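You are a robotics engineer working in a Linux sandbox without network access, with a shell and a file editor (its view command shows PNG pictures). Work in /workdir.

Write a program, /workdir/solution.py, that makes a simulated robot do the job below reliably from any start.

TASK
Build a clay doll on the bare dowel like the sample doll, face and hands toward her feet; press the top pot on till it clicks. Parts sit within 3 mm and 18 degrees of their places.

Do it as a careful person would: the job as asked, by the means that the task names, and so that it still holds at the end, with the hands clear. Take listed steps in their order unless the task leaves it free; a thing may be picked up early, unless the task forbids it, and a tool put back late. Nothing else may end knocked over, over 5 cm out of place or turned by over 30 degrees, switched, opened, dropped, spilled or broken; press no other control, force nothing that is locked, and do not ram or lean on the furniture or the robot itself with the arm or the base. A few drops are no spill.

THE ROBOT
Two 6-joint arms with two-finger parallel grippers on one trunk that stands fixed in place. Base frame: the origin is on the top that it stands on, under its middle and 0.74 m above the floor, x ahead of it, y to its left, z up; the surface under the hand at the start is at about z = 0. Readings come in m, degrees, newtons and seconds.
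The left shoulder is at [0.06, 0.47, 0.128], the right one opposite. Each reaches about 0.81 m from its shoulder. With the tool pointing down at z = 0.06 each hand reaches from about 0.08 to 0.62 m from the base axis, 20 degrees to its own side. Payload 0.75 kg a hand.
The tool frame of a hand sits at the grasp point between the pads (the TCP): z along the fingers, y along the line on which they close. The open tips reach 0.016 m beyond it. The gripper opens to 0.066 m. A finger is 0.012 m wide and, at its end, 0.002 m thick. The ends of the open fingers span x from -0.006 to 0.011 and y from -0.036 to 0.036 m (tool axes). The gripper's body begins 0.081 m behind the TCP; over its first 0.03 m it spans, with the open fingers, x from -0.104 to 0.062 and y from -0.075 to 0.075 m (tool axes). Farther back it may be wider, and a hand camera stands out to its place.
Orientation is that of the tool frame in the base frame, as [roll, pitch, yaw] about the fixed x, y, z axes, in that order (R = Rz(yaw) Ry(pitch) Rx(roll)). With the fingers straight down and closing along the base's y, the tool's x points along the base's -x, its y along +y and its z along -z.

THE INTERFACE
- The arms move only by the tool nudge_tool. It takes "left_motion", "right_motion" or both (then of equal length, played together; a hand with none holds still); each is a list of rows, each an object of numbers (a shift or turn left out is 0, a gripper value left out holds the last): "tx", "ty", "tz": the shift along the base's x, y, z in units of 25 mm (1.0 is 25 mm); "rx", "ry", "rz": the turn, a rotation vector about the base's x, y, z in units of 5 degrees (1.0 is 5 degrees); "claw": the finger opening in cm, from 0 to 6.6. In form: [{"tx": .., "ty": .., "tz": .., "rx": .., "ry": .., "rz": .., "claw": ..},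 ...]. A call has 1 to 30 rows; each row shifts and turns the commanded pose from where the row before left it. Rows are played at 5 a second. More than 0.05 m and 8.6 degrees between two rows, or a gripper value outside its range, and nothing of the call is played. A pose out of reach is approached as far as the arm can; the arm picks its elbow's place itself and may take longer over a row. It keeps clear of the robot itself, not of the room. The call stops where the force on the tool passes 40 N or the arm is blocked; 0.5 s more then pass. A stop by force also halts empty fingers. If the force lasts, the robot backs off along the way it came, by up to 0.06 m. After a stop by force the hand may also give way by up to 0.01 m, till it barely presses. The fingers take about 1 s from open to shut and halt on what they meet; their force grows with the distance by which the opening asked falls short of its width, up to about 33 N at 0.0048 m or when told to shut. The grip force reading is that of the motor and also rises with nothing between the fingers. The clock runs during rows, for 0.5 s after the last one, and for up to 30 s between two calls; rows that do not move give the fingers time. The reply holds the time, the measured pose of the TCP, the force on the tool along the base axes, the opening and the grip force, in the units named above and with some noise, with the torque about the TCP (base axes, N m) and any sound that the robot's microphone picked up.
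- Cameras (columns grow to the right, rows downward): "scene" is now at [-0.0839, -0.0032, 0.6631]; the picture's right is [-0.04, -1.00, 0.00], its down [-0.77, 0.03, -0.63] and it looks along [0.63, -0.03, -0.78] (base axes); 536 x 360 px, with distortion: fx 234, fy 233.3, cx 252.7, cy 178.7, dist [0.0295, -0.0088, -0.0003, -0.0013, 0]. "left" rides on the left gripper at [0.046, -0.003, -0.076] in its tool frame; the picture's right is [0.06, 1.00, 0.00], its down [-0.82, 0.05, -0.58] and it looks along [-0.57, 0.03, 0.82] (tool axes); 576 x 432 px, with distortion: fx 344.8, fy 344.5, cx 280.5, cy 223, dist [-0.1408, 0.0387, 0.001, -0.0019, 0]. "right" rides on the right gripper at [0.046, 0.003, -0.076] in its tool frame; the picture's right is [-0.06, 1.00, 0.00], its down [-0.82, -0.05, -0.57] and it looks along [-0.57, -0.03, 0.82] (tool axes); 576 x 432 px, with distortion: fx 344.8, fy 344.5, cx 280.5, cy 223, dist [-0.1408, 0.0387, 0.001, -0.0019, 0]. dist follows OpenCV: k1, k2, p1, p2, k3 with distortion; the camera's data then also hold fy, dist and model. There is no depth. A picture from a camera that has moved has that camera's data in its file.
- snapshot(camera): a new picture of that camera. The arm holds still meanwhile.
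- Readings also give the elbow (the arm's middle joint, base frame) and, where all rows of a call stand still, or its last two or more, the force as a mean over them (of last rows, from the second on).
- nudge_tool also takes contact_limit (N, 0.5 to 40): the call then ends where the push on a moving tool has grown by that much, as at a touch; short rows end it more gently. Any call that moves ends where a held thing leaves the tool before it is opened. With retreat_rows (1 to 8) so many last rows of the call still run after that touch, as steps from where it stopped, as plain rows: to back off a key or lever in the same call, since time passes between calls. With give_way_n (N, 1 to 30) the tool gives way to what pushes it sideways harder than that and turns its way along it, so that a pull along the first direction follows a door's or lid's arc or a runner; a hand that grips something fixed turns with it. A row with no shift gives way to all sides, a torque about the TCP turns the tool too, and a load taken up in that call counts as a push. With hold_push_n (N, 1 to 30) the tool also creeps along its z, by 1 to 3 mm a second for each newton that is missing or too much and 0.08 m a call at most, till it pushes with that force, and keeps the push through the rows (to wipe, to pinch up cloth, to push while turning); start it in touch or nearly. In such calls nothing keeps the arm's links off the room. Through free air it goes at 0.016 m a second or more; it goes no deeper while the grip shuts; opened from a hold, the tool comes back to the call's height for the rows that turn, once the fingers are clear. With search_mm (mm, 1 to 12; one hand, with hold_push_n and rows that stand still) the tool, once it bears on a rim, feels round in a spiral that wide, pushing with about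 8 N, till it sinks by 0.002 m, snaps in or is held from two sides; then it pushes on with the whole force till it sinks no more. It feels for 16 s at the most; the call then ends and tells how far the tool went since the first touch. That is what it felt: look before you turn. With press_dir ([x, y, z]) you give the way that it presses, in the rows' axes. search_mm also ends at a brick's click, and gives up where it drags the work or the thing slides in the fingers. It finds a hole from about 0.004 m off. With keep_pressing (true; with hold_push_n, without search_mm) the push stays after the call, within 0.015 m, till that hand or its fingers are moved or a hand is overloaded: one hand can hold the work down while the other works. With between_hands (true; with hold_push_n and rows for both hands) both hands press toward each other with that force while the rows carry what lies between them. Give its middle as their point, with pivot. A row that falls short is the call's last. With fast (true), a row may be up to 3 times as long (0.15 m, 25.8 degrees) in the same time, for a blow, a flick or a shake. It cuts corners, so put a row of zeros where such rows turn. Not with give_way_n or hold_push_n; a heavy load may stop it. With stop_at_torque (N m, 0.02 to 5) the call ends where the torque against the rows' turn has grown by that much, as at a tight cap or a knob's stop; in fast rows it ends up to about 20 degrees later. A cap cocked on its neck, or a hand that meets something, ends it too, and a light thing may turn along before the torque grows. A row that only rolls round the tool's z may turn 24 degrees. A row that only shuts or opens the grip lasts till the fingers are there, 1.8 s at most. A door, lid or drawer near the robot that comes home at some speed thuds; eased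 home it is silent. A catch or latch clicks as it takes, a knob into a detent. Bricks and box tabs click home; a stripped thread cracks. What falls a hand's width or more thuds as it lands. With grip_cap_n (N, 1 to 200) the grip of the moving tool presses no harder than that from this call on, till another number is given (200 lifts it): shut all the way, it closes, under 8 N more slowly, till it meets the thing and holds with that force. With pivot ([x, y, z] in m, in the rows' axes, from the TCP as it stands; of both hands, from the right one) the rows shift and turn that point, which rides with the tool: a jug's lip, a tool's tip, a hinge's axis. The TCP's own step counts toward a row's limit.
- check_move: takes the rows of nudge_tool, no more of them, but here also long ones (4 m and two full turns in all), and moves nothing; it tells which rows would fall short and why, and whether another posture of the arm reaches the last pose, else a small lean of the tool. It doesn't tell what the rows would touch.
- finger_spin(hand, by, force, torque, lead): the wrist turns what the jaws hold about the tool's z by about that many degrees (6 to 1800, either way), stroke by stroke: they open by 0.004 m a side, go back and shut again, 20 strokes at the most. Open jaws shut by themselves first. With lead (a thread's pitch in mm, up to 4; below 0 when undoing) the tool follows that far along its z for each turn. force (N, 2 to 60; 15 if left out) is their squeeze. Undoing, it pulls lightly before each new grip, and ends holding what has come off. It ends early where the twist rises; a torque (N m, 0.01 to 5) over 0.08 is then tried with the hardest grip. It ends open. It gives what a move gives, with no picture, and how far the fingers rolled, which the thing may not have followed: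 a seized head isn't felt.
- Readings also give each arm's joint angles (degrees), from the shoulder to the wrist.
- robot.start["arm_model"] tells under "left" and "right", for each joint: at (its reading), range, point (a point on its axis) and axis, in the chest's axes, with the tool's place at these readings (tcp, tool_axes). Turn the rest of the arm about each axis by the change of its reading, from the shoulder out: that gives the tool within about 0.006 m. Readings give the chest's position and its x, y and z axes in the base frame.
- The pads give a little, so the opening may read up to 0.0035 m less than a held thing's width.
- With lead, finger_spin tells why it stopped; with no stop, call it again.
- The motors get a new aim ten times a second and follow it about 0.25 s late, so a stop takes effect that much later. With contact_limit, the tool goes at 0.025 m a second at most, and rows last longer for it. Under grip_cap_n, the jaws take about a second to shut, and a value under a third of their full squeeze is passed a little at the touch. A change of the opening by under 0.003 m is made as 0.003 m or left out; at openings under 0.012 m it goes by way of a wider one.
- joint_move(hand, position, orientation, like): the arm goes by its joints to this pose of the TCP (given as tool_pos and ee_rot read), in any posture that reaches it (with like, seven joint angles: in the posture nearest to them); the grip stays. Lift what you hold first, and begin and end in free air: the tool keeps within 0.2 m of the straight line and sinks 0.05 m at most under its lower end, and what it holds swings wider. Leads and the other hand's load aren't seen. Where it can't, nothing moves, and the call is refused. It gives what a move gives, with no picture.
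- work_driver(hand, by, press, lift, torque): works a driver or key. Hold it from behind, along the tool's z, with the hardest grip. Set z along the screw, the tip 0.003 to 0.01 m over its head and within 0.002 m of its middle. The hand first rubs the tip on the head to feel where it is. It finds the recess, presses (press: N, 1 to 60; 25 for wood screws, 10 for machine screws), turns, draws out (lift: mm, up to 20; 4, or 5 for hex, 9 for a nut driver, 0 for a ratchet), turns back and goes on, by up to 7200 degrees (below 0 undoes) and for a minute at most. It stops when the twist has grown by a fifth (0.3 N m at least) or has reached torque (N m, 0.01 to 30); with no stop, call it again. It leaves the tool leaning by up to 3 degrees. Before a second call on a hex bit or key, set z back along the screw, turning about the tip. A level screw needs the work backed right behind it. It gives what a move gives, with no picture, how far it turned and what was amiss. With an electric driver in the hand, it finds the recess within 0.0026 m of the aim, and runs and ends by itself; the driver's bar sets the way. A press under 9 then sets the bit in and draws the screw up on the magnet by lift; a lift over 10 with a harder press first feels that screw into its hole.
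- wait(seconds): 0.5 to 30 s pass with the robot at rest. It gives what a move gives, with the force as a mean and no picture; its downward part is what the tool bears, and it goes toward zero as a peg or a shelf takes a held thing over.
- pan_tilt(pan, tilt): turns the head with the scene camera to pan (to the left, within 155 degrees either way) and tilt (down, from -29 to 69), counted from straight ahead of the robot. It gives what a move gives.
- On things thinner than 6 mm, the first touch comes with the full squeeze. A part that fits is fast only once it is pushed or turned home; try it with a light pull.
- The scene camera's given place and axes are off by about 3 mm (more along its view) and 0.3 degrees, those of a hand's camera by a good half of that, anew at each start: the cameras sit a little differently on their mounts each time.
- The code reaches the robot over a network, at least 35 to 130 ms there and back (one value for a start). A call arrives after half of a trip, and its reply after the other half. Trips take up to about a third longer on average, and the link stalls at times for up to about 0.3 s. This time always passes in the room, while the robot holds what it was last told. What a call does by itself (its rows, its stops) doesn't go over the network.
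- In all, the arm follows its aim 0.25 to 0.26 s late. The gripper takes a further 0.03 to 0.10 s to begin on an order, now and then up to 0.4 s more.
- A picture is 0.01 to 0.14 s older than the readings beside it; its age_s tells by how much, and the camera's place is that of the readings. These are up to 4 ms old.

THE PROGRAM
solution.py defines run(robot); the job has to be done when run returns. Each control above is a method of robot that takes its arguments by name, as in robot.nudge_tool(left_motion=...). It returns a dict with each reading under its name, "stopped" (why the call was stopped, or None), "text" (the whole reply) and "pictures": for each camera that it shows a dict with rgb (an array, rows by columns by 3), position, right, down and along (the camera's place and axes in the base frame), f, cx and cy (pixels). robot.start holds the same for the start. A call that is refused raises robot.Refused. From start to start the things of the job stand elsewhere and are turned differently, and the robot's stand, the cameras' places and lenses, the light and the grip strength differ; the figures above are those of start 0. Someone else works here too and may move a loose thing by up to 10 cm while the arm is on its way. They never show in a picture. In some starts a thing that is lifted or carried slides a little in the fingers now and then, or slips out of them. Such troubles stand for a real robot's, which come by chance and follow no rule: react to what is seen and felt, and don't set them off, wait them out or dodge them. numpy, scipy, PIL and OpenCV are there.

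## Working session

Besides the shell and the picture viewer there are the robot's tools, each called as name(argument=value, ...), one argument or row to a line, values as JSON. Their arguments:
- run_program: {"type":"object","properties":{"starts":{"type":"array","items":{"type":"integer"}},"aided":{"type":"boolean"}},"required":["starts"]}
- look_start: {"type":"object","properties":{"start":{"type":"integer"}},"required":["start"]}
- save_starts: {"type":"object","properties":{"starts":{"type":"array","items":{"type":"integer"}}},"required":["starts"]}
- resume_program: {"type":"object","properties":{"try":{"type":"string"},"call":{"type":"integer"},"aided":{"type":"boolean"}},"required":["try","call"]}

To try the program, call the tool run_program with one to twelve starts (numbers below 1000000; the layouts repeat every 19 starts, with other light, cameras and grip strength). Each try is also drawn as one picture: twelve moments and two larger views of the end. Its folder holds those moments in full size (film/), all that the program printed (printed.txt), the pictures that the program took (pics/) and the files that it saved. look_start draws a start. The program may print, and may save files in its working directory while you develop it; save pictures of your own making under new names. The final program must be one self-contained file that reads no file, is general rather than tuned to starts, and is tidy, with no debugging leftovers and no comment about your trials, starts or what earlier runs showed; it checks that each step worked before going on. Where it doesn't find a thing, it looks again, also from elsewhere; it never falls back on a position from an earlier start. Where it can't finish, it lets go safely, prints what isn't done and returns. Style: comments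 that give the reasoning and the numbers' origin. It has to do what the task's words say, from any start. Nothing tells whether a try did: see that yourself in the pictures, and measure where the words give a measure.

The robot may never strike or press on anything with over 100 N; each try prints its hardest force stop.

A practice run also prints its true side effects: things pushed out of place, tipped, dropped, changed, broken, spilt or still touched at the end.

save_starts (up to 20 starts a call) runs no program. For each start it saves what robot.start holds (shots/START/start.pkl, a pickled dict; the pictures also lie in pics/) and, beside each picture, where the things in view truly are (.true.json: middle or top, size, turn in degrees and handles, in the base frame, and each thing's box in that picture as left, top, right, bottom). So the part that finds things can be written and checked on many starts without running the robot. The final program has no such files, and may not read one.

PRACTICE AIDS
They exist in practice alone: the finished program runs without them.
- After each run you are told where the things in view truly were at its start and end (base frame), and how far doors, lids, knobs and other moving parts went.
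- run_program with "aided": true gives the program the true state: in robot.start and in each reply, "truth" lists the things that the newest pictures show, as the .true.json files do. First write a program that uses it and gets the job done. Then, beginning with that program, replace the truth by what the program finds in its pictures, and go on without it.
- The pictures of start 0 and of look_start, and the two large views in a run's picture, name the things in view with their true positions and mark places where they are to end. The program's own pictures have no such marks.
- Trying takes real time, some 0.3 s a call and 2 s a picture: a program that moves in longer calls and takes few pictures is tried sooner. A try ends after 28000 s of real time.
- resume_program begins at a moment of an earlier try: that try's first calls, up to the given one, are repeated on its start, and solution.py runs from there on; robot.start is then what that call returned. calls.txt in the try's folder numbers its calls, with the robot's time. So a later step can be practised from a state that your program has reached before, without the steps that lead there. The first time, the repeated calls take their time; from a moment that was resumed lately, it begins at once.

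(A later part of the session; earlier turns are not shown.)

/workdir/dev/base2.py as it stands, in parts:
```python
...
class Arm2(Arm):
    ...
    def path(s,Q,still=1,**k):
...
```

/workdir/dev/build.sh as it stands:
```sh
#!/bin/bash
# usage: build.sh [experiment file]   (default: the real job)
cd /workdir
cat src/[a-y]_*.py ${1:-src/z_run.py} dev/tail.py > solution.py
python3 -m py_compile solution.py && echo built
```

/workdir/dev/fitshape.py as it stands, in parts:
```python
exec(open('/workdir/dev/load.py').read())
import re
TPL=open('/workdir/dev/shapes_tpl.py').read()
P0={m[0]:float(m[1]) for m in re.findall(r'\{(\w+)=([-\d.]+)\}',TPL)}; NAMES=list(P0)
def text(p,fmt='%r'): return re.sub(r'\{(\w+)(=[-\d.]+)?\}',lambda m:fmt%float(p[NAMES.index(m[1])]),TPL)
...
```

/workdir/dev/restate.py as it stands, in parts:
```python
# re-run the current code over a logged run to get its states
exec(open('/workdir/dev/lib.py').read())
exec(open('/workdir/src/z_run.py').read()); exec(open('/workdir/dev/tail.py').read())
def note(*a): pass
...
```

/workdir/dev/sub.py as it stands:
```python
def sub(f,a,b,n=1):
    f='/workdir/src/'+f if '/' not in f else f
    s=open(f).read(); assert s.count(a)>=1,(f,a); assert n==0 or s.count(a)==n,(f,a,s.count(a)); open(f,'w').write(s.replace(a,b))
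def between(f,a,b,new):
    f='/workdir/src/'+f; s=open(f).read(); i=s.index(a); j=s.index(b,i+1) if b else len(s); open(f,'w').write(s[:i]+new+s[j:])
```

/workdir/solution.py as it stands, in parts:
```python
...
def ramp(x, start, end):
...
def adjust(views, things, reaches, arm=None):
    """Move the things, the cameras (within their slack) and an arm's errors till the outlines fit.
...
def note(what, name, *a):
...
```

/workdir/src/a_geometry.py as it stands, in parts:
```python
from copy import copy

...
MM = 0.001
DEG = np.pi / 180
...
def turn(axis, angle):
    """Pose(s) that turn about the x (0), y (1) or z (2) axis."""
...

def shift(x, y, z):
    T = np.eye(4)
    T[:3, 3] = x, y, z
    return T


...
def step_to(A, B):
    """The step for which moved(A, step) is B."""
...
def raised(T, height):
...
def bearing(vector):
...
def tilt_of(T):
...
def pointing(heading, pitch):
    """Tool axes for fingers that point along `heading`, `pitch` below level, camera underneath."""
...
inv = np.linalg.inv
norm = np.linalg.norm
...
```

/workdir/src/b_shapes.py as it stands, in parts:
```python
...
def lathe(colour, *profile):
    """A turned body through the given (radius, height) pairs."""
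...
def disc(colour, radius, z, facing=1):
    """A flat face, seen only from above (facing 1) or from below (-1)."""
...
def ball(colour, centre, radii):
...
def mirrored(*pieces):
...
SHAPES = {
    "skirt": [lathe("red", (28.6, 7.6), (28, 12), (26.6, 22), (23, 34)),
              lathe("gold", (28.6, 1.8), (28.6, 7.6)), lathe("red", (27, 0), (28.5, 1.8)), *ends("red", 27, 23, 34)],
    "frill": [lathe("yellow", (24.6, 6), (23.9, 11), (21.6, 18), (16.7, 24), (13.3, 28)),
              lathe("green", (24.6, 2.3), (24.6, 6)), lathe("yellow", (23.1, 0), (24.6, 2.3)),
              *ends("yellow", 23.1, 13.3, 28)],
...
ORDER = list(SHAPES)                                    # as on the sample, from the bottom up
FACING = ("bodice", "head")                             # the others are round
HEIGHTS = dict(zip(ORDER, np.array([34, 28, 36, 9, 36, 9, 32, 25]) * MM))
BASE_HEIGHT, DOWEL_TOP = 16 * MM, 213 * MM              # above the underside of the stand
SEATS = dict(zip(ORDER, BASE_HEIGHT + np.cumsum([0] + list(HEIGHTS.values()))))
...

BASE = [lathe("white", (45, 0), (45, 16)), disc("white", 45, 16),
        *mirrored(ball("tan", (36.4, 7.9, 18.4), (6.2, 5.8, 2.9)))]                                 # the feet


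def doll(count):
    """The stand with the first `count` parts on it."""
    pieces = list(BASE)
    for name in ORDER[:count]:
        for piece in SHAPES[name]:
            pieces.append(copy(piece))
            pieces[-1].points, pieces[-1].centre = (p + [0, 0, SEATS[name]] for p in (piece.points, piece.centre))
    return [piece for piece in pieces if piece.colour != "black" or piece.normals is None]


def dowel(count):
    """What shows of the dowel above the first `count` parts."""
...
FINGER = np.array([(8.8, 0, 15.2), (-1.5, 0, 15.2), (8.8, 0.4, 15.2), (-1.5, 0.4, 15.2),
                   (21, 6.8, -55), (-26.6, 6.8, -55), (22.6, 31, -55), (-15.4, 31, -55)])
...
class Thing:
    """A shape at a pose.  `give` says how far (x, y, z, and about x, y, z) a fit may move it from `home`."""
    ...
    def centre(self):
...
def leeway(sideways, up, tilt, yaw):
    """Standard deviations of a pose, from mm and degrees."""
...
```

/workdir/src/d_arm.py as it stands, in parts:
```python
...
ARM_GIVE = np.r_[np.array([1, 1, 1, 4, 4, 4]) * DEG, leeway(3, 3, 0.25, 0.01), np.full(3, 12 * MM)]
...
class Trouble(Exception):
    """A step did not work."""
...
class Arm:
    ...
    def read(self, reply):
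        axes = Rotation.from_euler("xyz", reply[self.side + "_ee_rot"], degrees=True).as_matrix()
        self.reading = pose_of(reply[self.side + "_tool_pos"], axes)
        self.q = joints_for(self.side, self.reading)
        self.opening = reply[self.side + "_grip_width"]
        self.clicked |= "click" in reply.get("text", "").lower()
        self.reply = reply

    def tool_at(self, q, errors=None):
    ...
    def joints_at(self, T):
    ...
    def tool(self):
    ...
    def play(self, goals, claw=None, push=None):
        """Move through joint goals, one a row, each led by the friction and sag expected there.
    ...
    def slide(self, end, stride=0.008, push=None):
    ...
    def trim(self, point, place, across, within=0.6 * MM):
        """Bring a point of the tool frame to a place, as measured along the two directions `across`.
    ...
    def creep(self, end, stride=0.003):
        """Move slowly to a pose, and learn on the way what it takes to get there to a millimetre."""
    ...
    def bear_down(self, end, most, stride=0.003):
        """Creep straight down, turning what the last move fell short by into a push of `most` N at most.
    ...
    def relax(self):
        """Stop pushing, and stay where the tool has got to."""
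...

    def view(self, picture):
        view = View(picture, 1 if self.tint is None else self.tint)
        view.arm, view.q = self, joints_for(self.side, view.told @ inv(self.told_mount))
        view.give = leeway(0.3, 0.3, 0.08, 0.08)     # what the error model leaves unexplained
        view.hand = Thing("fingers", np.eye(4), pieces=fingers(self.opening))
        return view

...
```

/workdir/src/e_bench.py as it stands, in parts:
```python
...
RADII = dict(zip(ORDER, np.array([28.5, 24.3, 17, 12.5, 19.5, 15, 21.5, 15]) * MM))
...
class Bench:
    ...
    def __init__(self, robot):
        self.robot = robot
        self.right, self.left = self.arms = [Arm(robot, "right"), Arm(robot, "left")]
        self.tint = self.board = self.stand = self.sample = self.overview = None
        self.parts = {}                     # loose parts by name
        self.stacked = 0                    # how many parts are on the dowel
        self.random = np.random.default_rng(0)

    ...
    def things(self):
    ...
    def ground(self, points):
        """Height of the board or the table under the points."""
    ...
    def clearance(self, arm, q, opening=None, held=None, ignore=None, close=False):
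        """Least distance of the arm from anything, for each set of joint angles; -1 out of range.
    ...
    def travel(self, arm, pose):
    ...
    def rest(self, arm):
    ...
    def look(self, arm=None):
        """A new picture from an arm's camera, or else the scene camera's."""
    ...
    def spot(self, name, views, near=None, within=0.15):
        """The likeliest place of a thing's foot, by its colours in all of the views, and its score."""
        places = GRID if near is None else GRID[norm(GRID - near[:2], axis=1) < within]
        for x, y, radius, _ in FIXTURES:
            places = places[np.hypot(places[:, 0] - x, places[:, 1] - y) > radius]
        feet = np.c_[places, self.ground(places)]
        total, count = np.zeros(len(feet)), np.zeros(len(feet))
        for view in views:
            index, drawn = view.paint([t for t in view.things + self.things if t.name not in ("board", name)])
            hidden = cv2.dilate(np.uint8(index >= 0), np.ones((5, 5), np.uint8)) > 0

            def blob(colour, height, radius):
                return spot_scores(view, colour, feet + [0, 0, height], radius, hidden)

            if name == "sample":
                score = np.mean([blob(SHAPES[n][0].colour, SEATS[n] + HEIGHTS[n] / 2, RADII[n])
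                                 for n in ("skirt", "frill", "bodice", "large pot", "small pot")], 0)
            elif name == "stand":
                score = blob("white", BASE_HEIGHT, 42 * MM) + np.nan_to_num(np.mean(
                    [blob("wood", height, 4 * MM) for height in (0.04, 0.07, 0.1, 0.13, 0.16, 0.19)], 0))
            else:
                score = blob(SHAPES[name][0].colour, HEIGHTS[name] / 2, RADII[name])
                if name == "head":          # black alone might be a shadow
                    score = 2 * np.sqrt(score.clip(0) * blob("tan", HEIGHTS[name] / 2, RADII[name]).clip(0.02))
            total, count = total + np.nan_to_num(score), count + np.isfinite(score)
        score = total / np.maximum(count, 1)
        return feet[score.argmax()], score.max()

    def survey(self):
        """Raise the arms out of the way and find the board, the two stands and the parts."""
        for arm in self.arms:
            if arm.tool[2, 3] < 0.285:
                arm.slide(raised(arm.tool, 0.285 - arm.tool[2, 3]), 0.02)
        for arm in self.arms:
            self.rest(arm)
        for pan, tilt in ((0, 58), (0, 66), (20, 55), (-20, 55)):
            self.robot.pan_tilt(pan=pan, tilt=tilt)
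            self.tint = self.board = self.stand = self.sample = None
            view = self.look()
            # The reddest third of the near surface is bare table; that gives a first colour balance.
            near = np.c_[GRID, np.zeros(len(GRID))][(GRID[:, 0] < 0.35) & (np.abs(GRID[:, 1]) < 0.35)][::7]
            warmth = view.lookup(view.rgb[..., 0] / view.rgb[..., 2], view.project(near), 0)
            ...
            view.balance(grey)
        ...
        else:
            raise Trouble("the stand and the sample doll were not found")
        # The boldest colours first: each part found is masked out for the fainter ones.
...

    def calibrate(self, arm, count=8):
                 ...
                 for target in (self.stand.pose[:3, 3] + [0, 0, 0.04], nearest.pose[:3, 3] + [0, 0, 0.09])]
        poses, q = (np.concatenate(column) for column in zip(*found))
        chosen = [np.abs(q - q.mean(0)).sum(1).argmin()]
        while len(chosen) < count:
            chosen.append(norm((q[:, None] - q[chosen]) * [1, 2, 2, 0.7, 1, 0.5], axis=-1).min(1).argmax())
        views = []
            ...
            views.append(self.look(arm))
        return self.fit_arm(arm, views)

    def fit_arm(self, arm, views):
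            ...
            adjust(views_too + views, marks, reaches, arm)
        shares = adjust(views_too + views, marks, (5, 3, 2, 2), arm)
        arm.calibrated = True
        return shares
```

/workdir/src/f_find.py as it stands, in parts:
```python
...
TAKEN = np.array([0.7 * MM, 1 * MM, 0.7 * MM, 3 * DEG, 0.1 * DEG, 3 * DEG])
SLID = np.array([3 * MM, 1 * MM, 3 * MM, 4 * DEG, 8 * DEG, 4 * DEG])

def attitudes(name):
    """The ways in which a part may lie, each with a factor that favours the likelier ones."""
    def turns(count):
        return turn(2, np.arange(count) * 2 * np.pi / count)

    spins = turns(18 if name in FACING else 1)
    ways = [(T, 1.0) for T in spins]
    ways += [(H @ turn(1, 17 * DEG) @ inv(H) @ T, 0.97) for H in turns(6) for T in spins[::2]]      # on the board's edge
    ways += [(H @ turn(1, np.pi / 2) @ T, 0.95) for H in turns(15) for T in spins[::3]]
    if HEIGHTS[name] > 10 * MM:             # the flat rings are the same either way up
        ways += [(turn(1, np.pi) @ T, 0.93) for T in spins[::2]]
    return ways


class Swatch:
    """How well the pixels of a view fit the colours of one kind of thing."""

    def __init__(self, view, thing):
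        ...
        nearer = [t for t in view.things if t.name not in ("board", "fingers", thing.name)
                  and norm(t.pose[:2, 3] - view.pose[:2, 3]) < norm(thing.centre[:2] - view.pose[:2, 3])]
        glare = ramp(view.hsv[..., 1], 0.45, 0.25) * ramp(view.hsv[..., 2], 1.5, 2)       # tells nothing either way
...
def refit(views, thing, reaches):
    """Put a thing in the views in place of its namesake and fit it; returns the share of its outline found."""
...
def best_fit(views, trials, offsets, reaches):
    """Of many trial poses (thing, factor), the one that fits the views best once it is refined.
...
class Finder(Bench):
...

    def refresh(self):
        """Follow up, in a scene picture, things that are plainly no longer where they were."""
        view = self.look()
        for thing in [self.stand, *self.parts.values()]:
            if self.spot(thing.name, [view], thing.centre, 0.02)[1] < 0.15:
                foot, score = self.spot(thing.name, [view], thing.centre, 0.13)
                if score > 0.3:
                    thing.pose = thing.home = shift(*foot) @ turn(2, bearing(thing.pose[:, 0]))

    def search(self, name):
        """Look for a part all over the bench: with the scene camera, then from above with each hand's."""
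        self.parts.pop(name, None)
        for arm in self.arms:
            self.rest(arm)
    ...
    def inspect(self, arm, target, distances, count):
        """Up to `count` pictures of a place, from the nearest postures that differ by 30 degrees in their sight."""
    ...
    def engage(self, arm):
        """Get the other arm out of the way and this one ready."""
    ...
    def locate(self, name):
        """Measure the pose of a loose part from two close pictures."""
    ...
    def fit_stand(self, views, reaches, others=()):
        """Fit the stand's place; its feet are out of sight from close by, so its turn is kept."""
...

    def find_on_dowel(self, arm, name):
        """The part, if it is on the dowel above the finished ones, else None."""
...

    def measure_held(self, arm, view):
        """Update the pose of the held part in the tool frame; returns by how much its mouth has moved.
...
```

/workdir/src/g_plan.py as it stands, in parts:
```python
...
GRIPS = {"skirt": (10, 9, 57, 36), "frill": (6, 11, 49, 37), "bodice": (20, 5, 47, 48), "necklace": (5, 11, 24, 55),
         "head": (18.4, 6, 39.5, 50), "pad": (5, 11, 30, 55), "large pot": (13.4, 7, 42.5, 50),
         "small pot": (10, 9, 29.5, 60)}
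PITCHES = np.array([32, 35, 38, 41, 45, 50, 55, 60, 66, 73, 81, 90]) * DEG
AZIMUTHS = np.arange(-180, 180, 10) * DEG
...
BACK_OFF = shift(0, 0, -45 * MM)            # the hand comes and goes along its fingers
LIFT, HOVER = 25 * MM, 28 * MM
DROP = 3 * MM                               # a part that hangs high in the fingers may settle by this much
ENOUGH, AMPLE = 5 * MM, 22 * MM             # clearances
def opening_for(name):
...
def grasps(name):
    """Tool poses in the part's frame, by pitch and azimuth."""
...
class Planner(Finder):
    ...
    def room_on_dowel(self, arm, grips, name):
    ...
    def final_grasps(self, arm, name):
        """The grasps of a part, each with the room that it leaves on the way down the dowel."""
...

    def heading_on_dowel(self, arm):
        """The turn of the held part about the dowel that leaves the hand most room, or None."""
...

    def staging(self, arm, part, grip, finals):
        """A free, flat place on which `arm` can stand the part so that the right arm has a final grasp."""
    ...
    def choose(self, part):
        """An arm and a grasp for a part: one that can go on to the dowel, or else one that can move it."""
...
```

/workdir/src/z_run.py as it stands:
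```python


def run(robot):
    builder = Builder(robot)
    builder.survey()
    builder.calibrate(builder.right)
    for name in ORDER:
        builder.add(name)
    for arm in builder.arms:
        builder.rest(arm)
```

View /tmp/a.png

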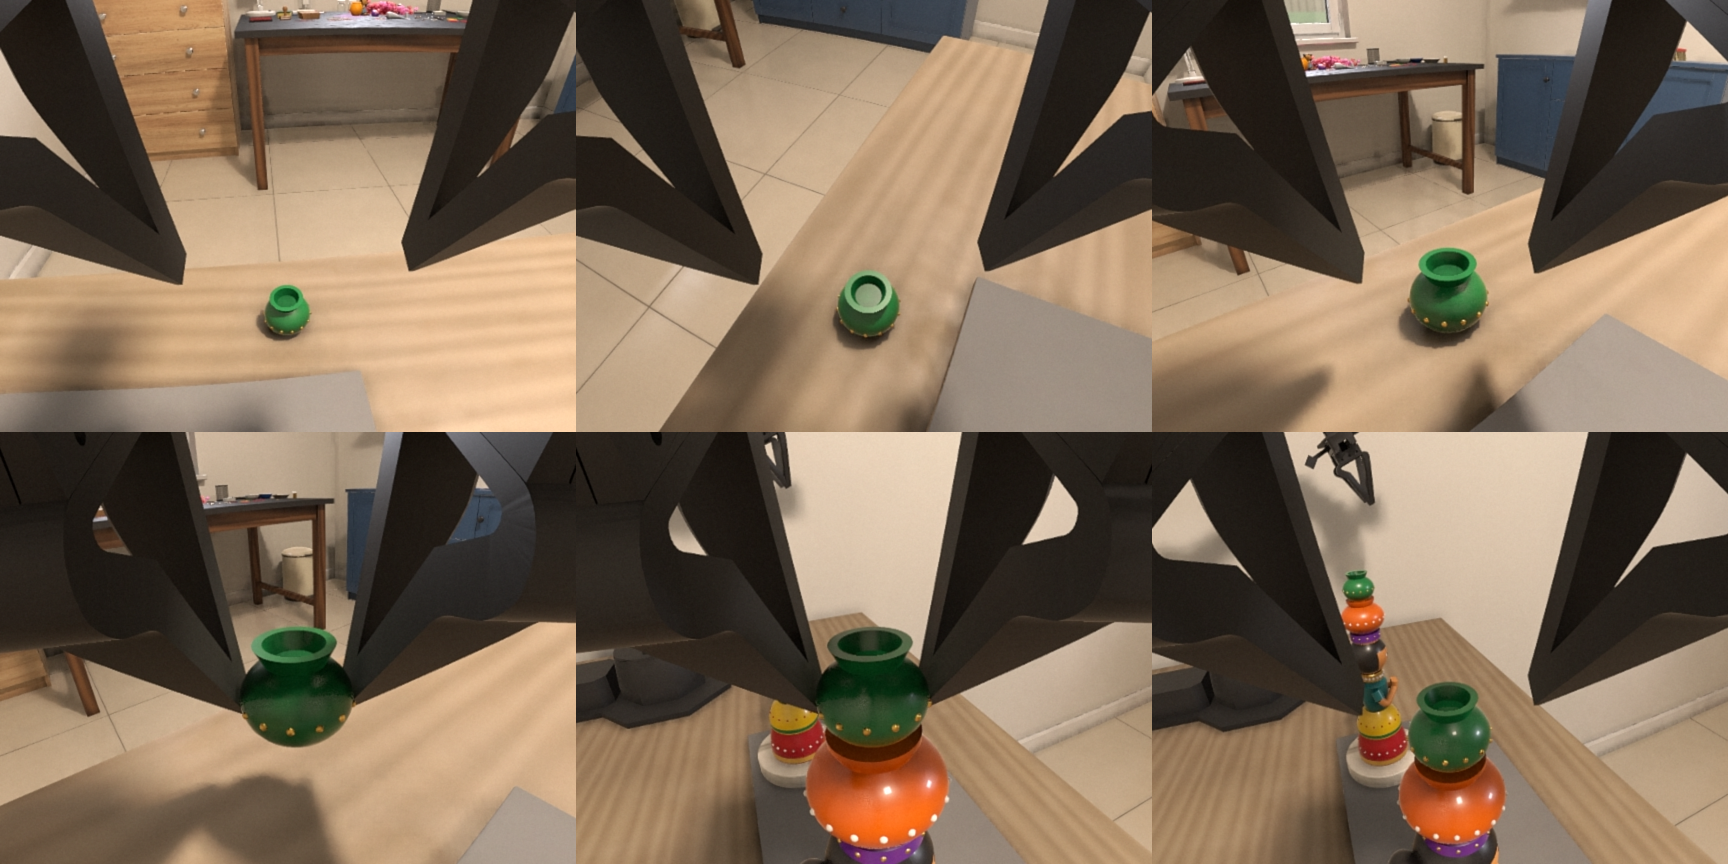

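```bash
cd /workdir && cp -r src src_bak4 && python3 - <<'E'
import sys; sys.path.insert(0,'/workdir/dev')
from sub import *
sub('b_shapes.py','''BASE = [lathe("white", (45, 0), (45, 16)), disc("white", 45, 16),
        *mirrored(ball("tan", (36.4, 7.9, 18.4), (6.2, 5.8, 2.9)))]                                 # the feet
''','''BASE = [lathe("white", (45, 0), (45, 16)), disc("white", 45, 16)]
FEET = mirrored(ball("tan", (36.4, 7.9, 18.4), (6.2, 5.8, 2.9)))
''')
sub('b_shapes.py','pieces = list(BASE)','pieces = BASE + FEET')
sub('a_geometry.py','def shift(x, y, z):','''def spins(count):
    """So many poses, turned evenly about z."""
    return turn(2, np.arange(count) * 2 * np.pi / count)


def shift(x, y, z):''')
sub('d_arm.py','''        self.clicked |= "click" in reply.get("text", "").lower()
''','''        self.clicked |= bool(re.search("heard:.*(snap|click)", reply.get("text", "")))
''')
sub('a_geometry.py','from copy import copy','import re\nfrom copy import copy')
sub('e_bench.py','''            if name == "sample":
                score = np.mean([blob(SHAPES[n][0].colour, SEATS[n] + HEIGHTS[n] / 2, RADII[n])
                                 for n in ("skirt", "frill", "bodice", "large pot", "small pot")], 0)
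''','''            stack = {"sample": ORDER, "stand": ORDER[:self.stacked]}.get(name)
            if stack:
                score = np.mean([blob(SHAPES[n][0].colour, SEATS[n] + HEIGHTS[n] / 2, RADII[n])
                                 for n in stack if n not in ("necklace", "head", "pad")], 0)
''')
sub('e_bench.py','''            raise Trouble("the stand and the sample doll were not found")''','''            self.stand = self.sample = None
            raise Trouble("the stand and the sample doll were not found")''')
sub('e_bench.py','''        self.stacked = 0                    # how many parts are on the dowel
''','''        self.stacked = 0                    # how many parts sit in their places
        self.threaded = False               # whether the next one is on the dowel
        self.stand_known = False            # whether the stand has been measured since it last moved
''')
sub('e_bench.py','''        poses, q = (np.concatenate(column) for column in zip(*found))
''','''        poses, q = (np.concatenate(column) for column in zip(*found))
        if len(q) < count:
            raise Trouble(f"the {arm.side} arm has no room to look round")
''')
sub('e_bench.py','''        return self.fit_arm(arm, views)
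''','''        if len(views) < count / 2 or not self.fit_arm(arm, views):
            arm.errors = np.zeros(len(ARM_GIVE))
            raise Trouble(f"the {arm.side} arm's pictures did not fit the bench")
        arm.calibrated = True
''')
sub('e_bench.py','''        shares = adjust(views_too + views, marks, (5, 3, 2, 2), arm)
        arm.calibrated = True
        return shares
''','''        shares = adjust(views_too + views, marks, (5, 3, 2, 2), arm)
        note("calibrated", arm.side, np.array([shares[t] for t in marks]) * 100, arm.errors[:6] / DEG)
        return min(shares[self.stand], shares[self.sample]) > 0.3
''')
between('f_find.py','def attitudes(name):','class Swatch','''def attitudes(name):
    """The ways in which a part may lie, each with a factor that favours the likelier ones."""
    own = spins(18 if name in FACING else 1)
    ways = [(T, 1.0) for T in own]
    ways += [(H @ turn(1, 17 * DEG) @ inv(H) @ T, 0.97) for H in spins(6) for T in own[::2]]   # on the board's edge
    ways += [(H @ turn(1, np.pi / 2) @ T, 0.95) for H in spins(15) for T in own[::3]]
    if HEIGHTS[name] > 10 * MM:             # the flat rings are the same either way up
        ways += [(turn(1, np.pi) @ T, 0.93) for T in own[::2]]
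    return ways


''')
sub('f_find.py','< norm(thing.centre[:2] - view.pose[:2, 3])]','< norm(thing.centre[:2] - view.pose[:2, 3]) - 10 * MM]')
between('f_find.py','    def refresh(self):','    def search(self','''    def refresh(self):
        """Follow up, in a scene picture, things that are plainly no longer where they were."""
        view = self.look()
        for thing in [self.stand, *self.parts.values()]:
            if thing.name in ORDER[self.stacked:self.stacked + self.threaded]:
                continue
            foot, score = self.spot(thing.name, [view], thing.centre, 0.13)
            if score > 0.3 and self.spot(thing.name, [view], thing.centre, 0.015)[1] < score / 2:
                note("moved", thing.name, thing.pose[:3, 3] / MM, foot / MM, score)
                thing.pose = thing.home = shift(*foot) @ turn(2, bearing(thing.pose[:, 0]))
                self.stand_known &= thing is not self.stand

''')
between('f_find.py','    def find_on_dowel(self','    def measure_held','''    def check_stand(self):
        """Measure the stand's place, and the way that its feet point; returns the pictures."""
        stand = self.stand
        for side in (0, -120 * DEG, 120 * DEG):         # the feet may be hidden behind the skirt
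            views = self.inspect(self.right, (stand.pose @ turn(2, side) @ [48 * MM, 0, 0.03, 1])[:3], (0.22, 0.28), 2)
            foot, score = self.spot("stand", views, stand.centre, 0.13)
            if score > 0.3 and norm(foot[:2] - stand.centre[:2]) > 12 * MM:
                stand.pose = shift(*foot) @ turn(2, bearing(stand.pose[:, 0]))
            if not views or self.fit_stand(views, (20, 12, 8, 4, 2))[stand] < 0.3:
                continue
            whole, stand.pieces = stand.pieces, [piece for piece in stand.pieces if piece not in FEET]
            trials = [(Thing("feet", stand.pose @ T, leeway(0.3, 0.5, 0.05, 10), FEET), 0.85 + 0.15 * T[0, 0])
                      for T in spins(45)]
            feet, share = best_fit(views, trials, np.zeros((1, 3)), (7, 5, 3, 2))
            note("feet", "stand", feet, share, views)
            stand.pieces = whole
            for view in views:
                view.things.remove(next(t for t in view.things if t.name == "feet"))
            if share > 0.4:
                stand.pose = shift(*stand.pose[:3, 3]) @ turn(2, bearing(feet.pose[:, 0]))
                self.stand_known = True
                return views
        raise Trouble("the stand and its feet could not be made out")

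    def find_on_dowel(self, name, views):
        """Measure how a part sits on the dowel above the finished ones; None if it is not there."""
        seat = raised(self.stand.pose, SEATS[name])
        trials = [(Thing(name, seat @ T, leeway(2, 4, 4, 15)), 1) for T in spins(24 if name in FACING else 1)]
        heights = np.arange(0, DOWEL_TOP - SEATS[name], 2 * MM)
        self.stand.pieces = doll(self.stacked) + dowel(self.stacked + 1)
        part, _ = best_fit(views, trials, np.outer(heights, [0, 0, 1]), (10, 7, 5, 3, 2))
        self.fit_stand(views, (10, 7, 5, 3, 2))
        part.home, part.give = shift(*self.stand.pose[:2, 3] - part.home[:2, 3], 0) @ part.home, leeway(0.5, 4, 4, 15)
        share = refit(views, part, (5, 3, 2))
        note("placed", name, part, share, views)
        self.stand.pieces = doll(self.stacked) + dowel(self.stacked)
        return part if share > 0.35 else None

''')
sub('g_plan.py','''    def heading_on_dowel(self''','''    def fingertips(self, part):
        """An arm, and its pose in the part's frame with the tips of the fingers on top of the part.

        A steep hand in line with the arm puts the least twist on the soft wrist.
        """
        headings, pitches = (a.ravel() for a in np.meshgrid(AZIMUTHS, PITCHES[:-2]))
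        poses = shift(0, 0, HEIGHTS[part.name]) @ pointing(headings, pitches) @ shift(*-FINGER[0] * MM)
        places = [raised(self.stand.pose, height) for height in (SEATS[part.name], part.pose[2, 3] + HOVER)]
        for arm in self.arms:
            way = np.array([place @ poses @ back for place in places for back in (np.eye(4), BACK_OFF)])
            room = self.room(arm, way, part.name, part)
            twist = np.nan_to_num(np.abs(arm.joints_at(way[0])[:, 3]))
            if room.max() > ENOUGH:
                return arm, poses[np.where(room > ENOUGH, room + 0.02 * (pitches - twist), -1).argmax()]
        raise Trouble(f"no way to press on the {part.name}")

    def heading_on_dowel(self''')
open('/workdir/src/h_build.py','w').write('''

# ---------------------------------------------------------------------------------- handling
# Where to try the bore's mouth after a miss, in mm along and across the hand's heading.  The dowel's
# cone guides it in from 2.5 mm off, and the camera is least sure of the distance.
RETRIES = [(0, 0), (2.5, 0), (-2.5, 0), (0, 2.5), (0, -2.5), (4.5, 0), (-4.5, 0)]
SNUG, TOP = ORDER[-2:]                      # the large pot is a friction fit, the small one snaps on
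# How far a part must be on to stay there: past the 3 mm cone and the bore's chamfer, or wedged on the cone.
ENGAGED, WEDGED = 6.5 * MM, 3.2 * MM
# Pushes in newtons: more than the joints' friction; less than topples a part between the pads; and,
# since about two thirds of a push reach the part, just short of the robot's stop at 40 N.
TIGHT, FIRM, HARDEST = 7, 15, 52


class Handler(Planner):
    """Takes a part, threads it on the dowel and presses it home."""

    def mouth(self, arm):
        """Where the lower end of the held part's bore is, from the foot of the stand."""
        return (arm.tool @ arm.held.pose - self.stand.pose)[:3, 3]

    def on_dowel(self, arm):
        """Whether the held part would stay on the dowel without the hand."""
        mouth = self.mouth(arm)
        return norm(mouth[:2]) < 7 * MM and DOWEL_TOP - mouth[2] > (WEDGED if arm.held.name == SNUG else ENGAGED)

    def sight_part(self, arm, part):
        """A look from where the hand now is takes out what is left of the arm's errors."""
        view = self.look(arm)
        view.give = np.full(6, 1e-6)
        part.home, part.give = part.pose, leeway(2, 0.7, 0.05, 3) if tilt_of(part.pose) < DEG else leeway(2, 2, 2, 3)
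        share = refit([view], part, (14, 8, 5, 3, 2))
        note("near", part.name, part, share, [view])
        if share < 0.35:
            part.pose = part.home
            raise Trouble(f"the {part.name} is no longer where it was")

    def grasp(self, arm, part, grip):
        name, flat = part.name, tilt_of(part.pose) < DEG
        self.engage(arm)
        arm.grip(opening_for(name))
        # Things may be moved meanwhile, so the hand looks again before it comes down among them.
        above = raised(part.pose @ grip @ BACK_OFF, LIFT)
        if self.clearance(arm, arm.joints_at(above[None]))[0] > ENOUGH:
            self.travel(arm, above)
            self.sight_part(arm, copy(part))
        self.travel(arm, part.pose @ grip @ BACK_OFF)
        self.sight_part(arm, part)
        target = part.pose @ grip
        for short in (18 * MM, 5 * MM, 0):
            arm.creep(target @ shift(0, 0, -short), 0.004)
        arm.trim(np.zeros(3), target[:3, 3], [target[:3, 1], [0, 0, 1]])
        note("at", name, step_to(target, arm.tool))
        arm.grip(0)
        note("gripped", name, arm.opening)
        if not arm.feels(name):
            raise Trouble(f"the fingers missed the {name}")
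        arm.held = Thing(name, inv(arm.tool) @ part.pose, TAKEN if flat else SLID / 3)
        arm.held.pose[1, 3] = inv(grip)[1, 3]           # the fingers have centred it
        del self.parts[name]

    def pick(self, part):
        arm, grip = self.choose(part)
        note("chose", part.name, arm.side, np.arcsin(-grip[2, 2]) / DEG, bearing((part.pose @ grip)[:, 2]) / DEG)
        self.grasp(arm, part, grip)
        arm.creep(raised(part.pose @ grip, LIFT), 0.005)
        self.measure_held(arm, self.look(arm))

    def let_go(self, arm):
        """Open the fingers and draw them back."""
        name = arm.held.name
        self.parts[name], arm.held = Thing(name, arm.tool @ arm.held.pose), None
        arm.relax()
        arm.grip(opening_for(name))
        arm.slide(arm.tool_at(arm.goal) @ BACK_OFF, 0.006)

    def set_down(self, arm):
        held = arm.held
        place = self.staging(arm, held, inv(held.pose), self.final_grasps(self.right, held.name))
        if place is None:
            raise Trouble(f"no place to put the {held.name} down")
        note("staging", held.name, place[:3, 3] / MM)
        self.travel(arm, raised(place, LIFT) @ inv(held.pose))
        with suppress(Trouble):             # a part that is hard to make out is put down all the same
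            self.measure_held(arm, self.look(arm))
        for height in (10 * MM, 3 * MM, -1.5 * MM):
            arm.creep(raised(place, height) @ inv(held.pose))
        self.let_go(arm)

    def sight_dowel(self, arm, views):
        """Add a picture to `views`, and measure in them both the held part and the dowel."""
        view, before = self.look(arm), self.stand.pose
        self.measure_held(arm, view)
        view.things = view.things + [Thing(arm.held.name, view.pose @ inv(arm.mount) @ arm.held.pose)]
        view.give = leeway(0.1, 0.1, 0.03, 0.03)
        views.append(view)
        share = self.fit_stand(views, (30, 15, 8, 4, 2, 2) if len(views) == 1 else (8, 5, 3, 2))[self.stand]
        note("dowel", "stand", self.stand, share, [view])
        if share < 0.4:
            self.stand.pose, self.stand_known = before, False
            raise Trouble("the dowel is not where it was")

    def over_dowel(self, arm, yaw, height):
        """The tool's pose with the held part on the dowel's axis."""
        return raised(self.stand.pose, height) @ turn(2, yaw) @ inv(arm.held.pose)

    def enter(self, arm, yaw):
        """Bring the held part's bore over the tip of the dowel; False if it will not go on."""
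        name, views = arm.held.name, []
        self.travel(arm, self.over_dowel(arm, yaw, DOWEL_TOP + HOVER))
        self.sight_dowel(arm, views)
        # The thin dowel shows its distance only when it is seen from both sides.
        for aside in (-25 * MM, 25 * MM):
            pose = self.over_dowel(arm, yaw, DOWEL_TOP + 20 * MM) @ shift(0, aside, 0)
            if self.clearance(arm, arm.joints_at(pose[None]))[0] > 2 * ENOUGH:
                arm.creep(pose, 0.008)
                self.sight_dowel(arm, views)
        for along, across in RETRIES:
            for above in (18 * MM, 12 * MM):
                arm.creep(self.over_dowel(arm, yaw, DOWEL_TOP + above), 0.006)
            self.sight_dowel(arm, views)
            if not self.passes_down(arm, yaw):
                return False
            line = self.over_dowel(arm, yaw, DOWEL_TOP)
            offset = turn(2, bearing(line[:, 1])) @ [across * MM, -along * MM, 0, 0]
            line, place = shift(*offset[:3]) @ line, self.stand.pose[:3, 3] + offset[:3]
            for above, within in ((10 * MM, 0.5 * MM), (4 * MM, 0.8 * MM)):
                arm.slide(raised(line, above), 0.002)
                off = arm.trim(arm.held.pose[:3, 3], place, np.eye(3)[:2], within)
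                note("centred", name, off, self.mouth(arm)[2] - DOWEL_TOP, tilt_of(arm.tool @ arm.held.pose) / DEG)
            if self.sink(arm, line):
                self.stand.pose = shift(*offset[:3]) @ self.stand.pose
                return True
            arm.slide(raised(line, 12 * MM), 0.004, 0)
        return False

    def sink(self, arm, line):
        """Lower the held part from `line`, its pose level with the tip; True if it goes on.

        It is pushed lightly while it may be resting on the tip, and firmly once the cone is inside.
        """
        inside = np.array([0.5, 2] if arm.held.name == SNUG else [1, 4]) * MM
        arm.slide(raised(line, -4 * MM), 0.0015)
        for _ in range(12):
            depth = DOWEL_TOP - self.mouth(arm)[2]
            most = np.interp(depth, inside, [3, FIRM])
            if arm.push >= most:
                break
            arm.bear_down(raised(line, -np.clip(depth, 2 * MM, ENGAGED) - 4 * MM), most, 0.0015)
            self.measure_held(arm, self.look(arm))
            mouth = self.mouth(arm)
            note("entered", arm.held.name, self.mouth(arm) - [0, 0, DOWEL_TOP], arm.push * MM, tilt_of(arm.tool @ arm.held.pose) / DEG * MM)
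            if tilt_of(arm.tool @ arm.held.pose) > 10 * DEG or norm(mouth[:2]) > 7 * MM or mouth[2] < DOWEL_TOP - ENGAGED:
                break
        return self.on_dowel(arm)

    def lower(self, arm, yaw):
        """Guide the held part down the dowel till it is seated or sits tight; long steps while it runs freely."""
        name, seat = arm.held.name, SEATS[arm.held.name]
        goal = self.mouth(arm)[2]
        for _ in range(40):
            height = self.mouth(arm)[2]
            if height < seat + 2.5 * MM or arm.push >= FIRM:
                break
            free = arm.push < TIGHT and height - goal < 5 * MM
            step = np.clip(height - seat - 6 * MM, 8 * MM, 25 * MM) if free else 5 * MM
            goal = max(seat - 2 * MM, min(goal, height - step))
            arm.bear_down(self.over_dowel(arm, yaw, goal), FIRM, 0.004)
            note("down", name, goal, self.mouth(arm) - [0, 0, goal], arm.push)
            if not free and self.measure_held(arm, self.look(arm)) > 2 * MM and not self.passes_down(arm, yaw):
                break

    def press(self, part):
        """Push a part down with the fingertips on its top, one on either side of the dowel."""
        name, seat, tips = part.name, SEATS[part.name], FINGER[0] * MM
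        arm, pose = self.fingertips(part)
        self.engage(arm)
        self.travel(arm, raised(self.stand.pose, part.pose[2, 3] - self.stand.pose[2, 3] + 15 * MM) @ pose @ BACK_OFF)
        self.sight_part(arm, part)
        arm.grip((17.5 if name == TOP else 13) * MM)    # on the small pot's rim, which runs from 7.5 to 10.5 mm out
        top = (part.pose @ [0, 0, HEIGHTS[name], 1])[:3]
        line = shift(*top - self.stand.pose[:3, 3] - [0, 0, HEIGHTS[name]]) @ self.stand.pose @ pose
        for above in (15 * MM, 9 * MM, 4 * MM):
            arm.creep(raised(line, above), 0.004)
        off = arm.trim(tips, top, np.eye(3)[:2])

        def level():
            return (arm.tool @ np.r_[tips, 1] - self.stand.pose[:, 3])[2] - HEIGHTS[name]

        # A part that leans is brought upright on its way down.
        first, lean = level() - 4 * MM, np.r_[top[:2] - part.pose[:2, 3], 0]
        note("pressing", name, arm.side, np.arcsin(-pose[2, 2]) / DEG, off / MM, lean / MM, first / MM)
        for _ in range(40):
            before, force = level(), arm.push
            goal = max(before - 5 * MM, seat - 6 * MM)
            arm.bear_down(raised(shift(*-lean * ramp(first - before, 0, 8 * MM)) @ line, goal - first), HARDEST, 0.002)
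            note("pressed", name, level() / MM, arm.push, arm.reply[arm.side + "_contact_force"], ((arm.tool @ np.r_[tips, 1])[:2] - self.stand.pose[:2, 3]) / MM, float(arm.clicked))
            stalled = level() > before - 0.3 * MM
            home = arm.clicked if name == TOP else stalled and level() < seat + 2.5 * MM and force > TIGHT
            if home or (stalled and force >= HARDEST) or level() < seat - 9 * MM:
                break
        arm.relax()
        arm.slide(raised(arm.tool, 10 * MM), 0.003)
        arm.grip(opening_for(name))
        arm.slide(arm.tool_at(arm.goal) @ BACK_OFF, 0.008)

    def turn_on_dowel(self, part, angle):
        """Grip a seated part again and turn it about the dowel."""
        name, grips = part.name, grasps(part.name).reshape(-1, 4, 4)
        turns = turn(2, np.linspace(0, angle, int(abs(angle) / (4 * DEG)) + 2))
        for arm in self.arms:
            way = np.array([part.pose @ T @ grips @ back for T in turns[[0, -1]] for back in (np.eye(4), BACK_OFF)])
            room = self.room(arm, way, name, part)
            if room.max() > ENOUGH:
                self.grasp(arm, part, grips[(room + 0.01 * grips[:, 2, 2].clip(None, -0.75)).argmax()])
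                arm.play(arm.joints_at(arm.tool_at(arm.goal) @ arm.held.pose @ turns @ inv(arm.held.pose)))
                return self.let_go(arm)
        raise Trouble(f"no way to turn the {name}")
''')
sub('g_plan.py','''    def staging(self''','''    def passes_down(self, arm, yaw):
        """Whether there is still room for the way down the dowel, with the part as it now sits in the hand."""
        return self.room_on_dowel(arm, turn(2, np.array([yaw])) @ raised(inv(arm.held.pose), DROP), arm.held.name)[0] > 0

    def staging(self''')
sub('a_geometry.py','import re\n','import re\nfrom contextlib import suppress\n')
sub('d_arm.py','''    def view(self, picture):''','''    def feels(self, name):
        """Whether the shut fingers are as far apart as they can be with that part between them."""
        return self.opening > 0.55 * GRIPS[name][2] * MM

    def view(self, picture):''')
open('/workdir/src/i_job.py','w').write('''

# --------------------------------------------------------------------------------------- job
# Checked against tighter limits than the task's 3 mm and 18 degrees, to leave room for measuring errors.
TOO_HIGH, TOO_TURNED = 2.5 * MM, 9 * DEG
PATIENCE = 10                               # troubles with one part before giving up


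class Builder(Handler):
    """Decides from the state of the work what to do next, and gets out of trouble."""

    presses = fumbles = 0                   # with the part in work; with the present grip of it

    def advance(self, name):
        """Take the next step with a part; True once it is seen to sit in its place."""
        holder = next((arm for arm in self.arms if arm.held), None)
        if not self.overview:
            self.survey()
        elif holder:
            self.thread(holder)
        elif not self.stand_known:
            self.check_stand()
        elif self.threaded:
            return self.settle(name)
        else:
            self.refresh()
            self.fumbles = 0
            self.pick(self.locate(name))
        return False

    def thread(self, arm):
        """Put the held part on the dowel, or else down for a better grip."""
        yaw = self.heading_on_dowel(arm) if self.stand_known and self.fumbles < 2 else None
        for each in self.arms:
            each.clicked = False
        if yaw is None or not self.enter(arm, yaw):
            self.fumbles = 2
            return self.set_down(arm)
        self.threaded = True
        self.lower(arm, yaw)
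        self.let_go(arm)

    def settle(self, name):
        """Look how a part sits on the dowel, and put right what is amiss; True if nothing is."""
        views = self.check_stand() if name in FACING else []
        middle = self.stand.pose[:3, 3] + [0, 0, np.clip(self.parts[name].centre[2], SEATS[name], DOWEL_TOP)]
        views += self.inspect(self.right, middle, (0.17, 0.23), 1 if views else 2)
        part = self.find_on_dowel(name, views) if views else None
        if part is None:
            self.threaded = False
            del self.parts[name]
            raise Trouble(f"the {name} is not on the dowel")
        self.parts[name] = part
        off = step_to(raised(self.stand.pose, SEATS[name]), part.pose)
        note("rel", name, off / np.repeat([MM, DEG], 3))
        if name == TOP:
            unpressed = not (self.right.clicked or self.left.clicked)
        else:
            unpressed = name == SNUG and not self.presses
        if unpressed or off[2] > TOO_HIGH + min(self.presses, 1) * MM:
            if self.presses == 4:
                raise GiveUp(f"the {name} did not " + ("click" if unpressed else "go all the way down"))
            self.presses += 1
            self.press(part)
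        elif name in FACING and abs(off[5]) > TOO_TURNED:
            self.turn_on_dowel(part, -np.clip(off[5], -50 * DEG, 50 * DEG))
        else:
            return True
        return False

    def recover(self, name):
        """After a step that failed: find out what the hands hold, withdraw them and look round."""
        for arm in self.arms:
            arm.play([arm.goal] * 3, push=0)            # time for the fingers to close on nothing
            if arm.held and (self.threaded or not arm.feels(name) or self.on_dowel(arm)):
                # What leaves the hand near the dowel may have landed on it.
                self.threaded = norm(self.mouth(arm)[:2]) < 20 * MM
                self.let_go(arm)
                if not self.threaded:
                    x, y = self.parts[name].centre[:2]
                    self.parts[name] = Thing(name, shift(x, y, self.ground(np.array([x, y]))))
            elif not arm.held and arm.opening < opening_for(name) - 3 * MM:
                arm.grip(opening_for(name))
            with suppress(Trouble):
                if arm.tool[2, 3] < 0.28:
                    arm.slide(raised(arm.tool, 0.06))
        for arm in self.arms:
            self.rest(arm)
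        if self.overview:
            self.refresh()

    def add(self, name):
        """Work on a part till it sits in its place."""
        troubles, shaken, self.presses = 0, False, 0
        for _ in range(6 * PATIENCE):
            try:
                if shaken:
                    self.recover(name)
                shaken = False
                if self.advance(name):
                    del self.parts[name]
                    self.stacked, self.threaded = self.stacked + 1, False
                    self.stand.pieces = doll(self.stacked) + dowel(self.stacked)
                    return
            except Trouble as trouble:
                note("TROUBLE", name, str(trouble))
                troubles, shaken, self.fumbles = troubles + 1, True, self.fumbles + 1
                if troubles == PATIENCE:
                    raise GiveUp(trouble) from None
                print(f"Trying again, since {trouble}.")
        raise GiveUp(f"the {name} would not go into its place")

    def withdraw(self):
        """Put down whatever is still held, and take both hands away from the work."""
        for arm in self.arms:
            for _ in range(3):
                with suppress(Trouble):
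                    if arm.held:
                        self.recover(arm.held.name)
                    if arm.held:
                        self.set_down(arm)
                    self.rest(arm)
                    break


class GiveUp(Exception):
    """The job cannot be finished."""
''')
open('/workdir/src/z_run.py','w').write('''

def run(robot):
    builder = Builder(robot)
    try:
        for name in ORDER:
            builder.add(name)
        print("The doll is built, and the top pot has clicked.")
    except GiveUp as reason:
        print(f"Stopped, since {reason}. Not in place: {', '.join(ORDER[builder.stacked:])}.")
    finally:
        builder.withdraw()
''')
E
dev/build.sh; python3 -m pyflakes solution.py 2>&1 | head
```

```text
built
python3.13: No module named pyflakes
```

```bash
cd /workdir && python3 - <<'E'
import sys; sys.path.insert(0,'/workdir/dev')
from sub import *
sub('h_build.py','''        line = shift(*top - self.stand.pose[:3, 3] - [0, 0, HEIGHTS[name]]) @ self.stand.pose @ pose
''','''        start = top - self.stand.pose[:3, 3] - [0, 0, HEIGHTS[name]]
        line = shift(*start) @ self.stand.pose @ pose
''')
sub('h_build.py','first, lean = level() - 4 * MM, np.r_','first, lean = start[2], np.r_')
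E
dev/build.sh
cat > dev/sum.sh <<'E'
#!/bin/bash
# sum.sh RUNPREFIX : one digest per start
cd /workdir; for d in runs/$1_*; do echo "== $d"; awk '
$2=="TROUBLE"||$2=="moved"||$2=="staging"{print "  "substr($0,1,170)}
$2=="chose"{c=c" "$(NF-2)}
$2=="rel"{sub(/^[0-9]+ rel /,""); gsub(/[\[\]]/,""); r=r" | "$1" z"$(NF-3)" y"$NF}
$2=="centred"{n[$3]+=0.5}
END{print "  arms:"c; print "  rel"r; s=""; for(k in n) if(n[k]>1) s=s" "k":"n[k]; print "  entries:"s}' $d/notes.txt; tail -${2:-2} $d/printed.txt | cut -c1-200; done
E
chmod +x dev/sum.sh
```

```text
built
```

run_program(
  starts=[15,9,16,3],
  aided=true,
)

```text
start 15: the program ran to its end; ended at 796 s after 562 calls; force stops 0; side effects: none; picture: runs/023_start15/film.png
truly, at the start (base frame, m): doll skirt middle [0.256, -0.163, 0.026], turned 72.0 degrees; doll frill middle [0.168, -0.03, 0.014], turned 171.0 degrees; doll bodice middle [0.345, -0.187, 0.027], turned -69.0 degrees; doll necklace middle [0.377, -0.032, 0.014], turned 78.0 degrees; doll head middle [0.463, 0.101, 0.018], turned -48.0 degrees; pot pad middle [0.454, -0.125, 0.005], turned 111.0 degrees; large water pot middle [0.28, -0.07, 0.025], turned 90.0 degrees; small water pot middle [0.483, 0.006, 0.013], turned 97.0 degrees; sample doll middle [0.288, 0.265, 0.122], turned 90.0 degrees; doll stand middle [0.285, 0.03, 0.115], turned 90.0 degrees; narrow project board middle [0.325, 0.03, 0.005], turned 90.0 degrees
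truly, at the end (base frame, m): doll skirt middle [0.289, 0.03, 0.042], turned 92.0 degrees; doll frill middle [0.289, 0.031, 0.073], turned 148.0 degrees; doll bodice middle [0.295, 0.031, 0.105], turned 88.0 degrees; doll necklace middle [0.289, 0.03, 0.127], turned 53.0 degrees; doll head middle [0.282, 0.03, 0.15], turned 89.0 degrees; pot pad middle [0.289, 0.03, 0.172], turned -179.0 degrees; large water pot middle [0.289, 0.031, 0.193], turned 127.0 degrees; small water pot middle [0.289, 0.031, 0.222], turned 142.0 degrees; sample doll middle [0.288, 0.265, 0.122], turned 90.0 degrees
The doll is built, and the top pot has clicked.
calls 563 cpu 49

start 9: the program ran to its end; ended at 748 s after 544 calls; force stops 1, the hardest at 40 N; side effects: none; picture: runs/023_start9/film.png
truly, at the start (base frame, m): doll skirt middle [0.117, -0.076, 0.017], turned 73.0 degrees; doll frill middle [0.432, -0.132, 0.02], turned -171.0 degrees; doll bodice middle [0.196, -0.017, 0.018], turned 91.0 degrees; doll necklace middle [0.366, -0.079, 0.014], turned 37.0 degrees; doll head middle [0.463, 0.15, 0.018], turned 43.0 degrees; pot pad middle [0.455, 0.033, 0.005], turned 21.0 degrees; large water pot middle [0.28, -0.07, 0.025], turned 90.0 degrees; small water pot middle [0.414, -0.213, 0.022], turned 92.0 degrees; sample doll middle [0.288, 0.265, 0.122], turned 90.0 degrees; doll stand middle [0.285, 0.03, 0.115], turned 90.0 degrees; narrow project board middle [0.325, 0.03, 0.005], turned 90.0 degrees
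truly, at the end (base frame, m): doll skirt middle [0.288, 0.032, 0.042], turned 25.0 degrees; doll frill middle [0.288, 0.032, 0.073], turned -119.0 degrees; doll bodice middle [0.294, 0.033, 0.105], turned 94.0 degrees; doll head middle [0.281, 0.032, 0.15], turned 94.0 degrees; pot pad middle [0.288, 0.032, 0.172], turned 91.0 degrees; large water pot middle [0.288, 0.033, 0.193], turned 141.0 degrees; small water pot middle [0.288, 0.033, 0.222], turned -14.0 degrees; sample doll middle [0.288, 0.265, 0.122], turned 90.0 degrees
Trying again, since the right arm was stopped: stopped in row 2 (right hand): the force on the tool passed its limit at 40 N (the readings are from after the stop); the commanded pose is now the measured one.
The doll is built, and the top pot has clicked.
calls 545 cpu 48

start 16: the program ran to its end; ended at 732 s after 501 calls; force stops 0; side effects: none; picture: runs/023_start16/film.png
truly, at the start (base frame, m): doll skirt middle [0.18, -0.15, 0.026], turned 90.0 degrees; doll frill middle [0.326, -0.085, 0.022], turned -158.0 degrees; doll bodice middle [0.365, -0.289, 0.018], turned -59.0 degrees; doll necklace middle [0.305, 0.062, 0.014], turned 78.0 degrees; doll head middle [0.143, 0.136, 0.027], turned 14.0 degrees; pot pad middle [0.066, -0.228, 0.005], turned -164.0 degrees; large water pot middle [0.18, -0.07, 0.025], turned 90.0 degrees; small water pot middle [0.379, -0.188, 0.013], turned -22.0 degrees; doll stand middle [0.185, 0.03, 0.115], turned 90.0 degrees; narrow project board middle [0.225, 0.03, 0.005], turned 90.0 degrees; sample doll middle [0.187, 0.265, 0.122], turned 90.0 degrees
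truly, at the end (base frame, m): doll skirt middle [0.184, 0.035, 0.042], turned -126.0 degrees; doll frill middle [0.184, 0.034, 0.073], turned -75.0 degrees; doll bodice middle [0.187, 0.028, 0.105], turned 25.0 degrees; doll necklace middle [0.184, 0.035, 0.127], turned 73.0 degrees; doll head middle [0.178, 0.035, 0.15], turned 86.0 degrees; large water pot middle [0.184, 0.034, 0.193], turned 159.0 degrees; small water pot middle [0.184, 0.034, 0.222], turned -82.0 degrees; sample doll middle [0.188, 0.265, 0.122], turned 90.0 degrees
The doll is built, and the top pot has clicked.
calls 502 cpu 47

start 3: the program ran to its end; ended at 732 s after 495 calls; force stops 1, the hardest at 40 N; side effects: none; picture: runs/023_start3/film.png
truly, at the start (base frame, m): doll skirt middle [0.106, -0.061, 0.017], turned -78.0 degrees; doll frill middle [0.279, -0.139, 0.023], turned 156.0 degrees; doll bodice middle [0.077, -0.165, 0.018], turned -180.0 degrees; doll necklace middle [0.348, -0.011, 0.014], turned 148.0 degrees; doll head middle [0.263, -0.218, 0.027], turned -47.0 degrees; pot pad middle [0.14, -0.188, 0.005], turned 126.0 degrees; large water pot middle [0.355, -0.126, 0.025], turned 159.0 degrees; small water pot middle [0.415, -0.282, 0.013], turned -70.0 degrees; sample doll middle [0.238, 0.215, 0.122], turned 90.0 degrees; doll stand middle [0.235, -0.02, 0.115], turned 90.0 degrees; narrow project board middle [0.275, -0.02, 0.005], turned 90.0 degrees
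truly, at the end (base frame, m): doll skirt middle [0.238, -0.015, 0.042], turned 180.0 degrees; doll frill middle [0.237, -0.016, 0.073], turned -79.0 degrees; doll bodice middle [0.244, -0.015, 0.105], turned 94.0 degrees; doll head middle [0.231, -0.015, 0.15], turned 91.0 degrees; pot pad middle [0.237, -0.015, 0.172], turned 172.0 degrees; large water pot middle [0.237, -0.015, 0.193], turned 66.0 degrees; small water pot middle [0.237, -0.015, 0.222], turned -126.0 degrees; sample doll middle [0.238, 0.216, 0.122], turned 90.0 degrees
Trying again, since the right arm was stopped: stopped in row 2 (right hand): the force on the tool passed its limit at 40 N (the readings are from after the stop); the commanded pose is now the measured one.
The doll is built, and the top pot has clicked.
calls 496 cpu 42
```

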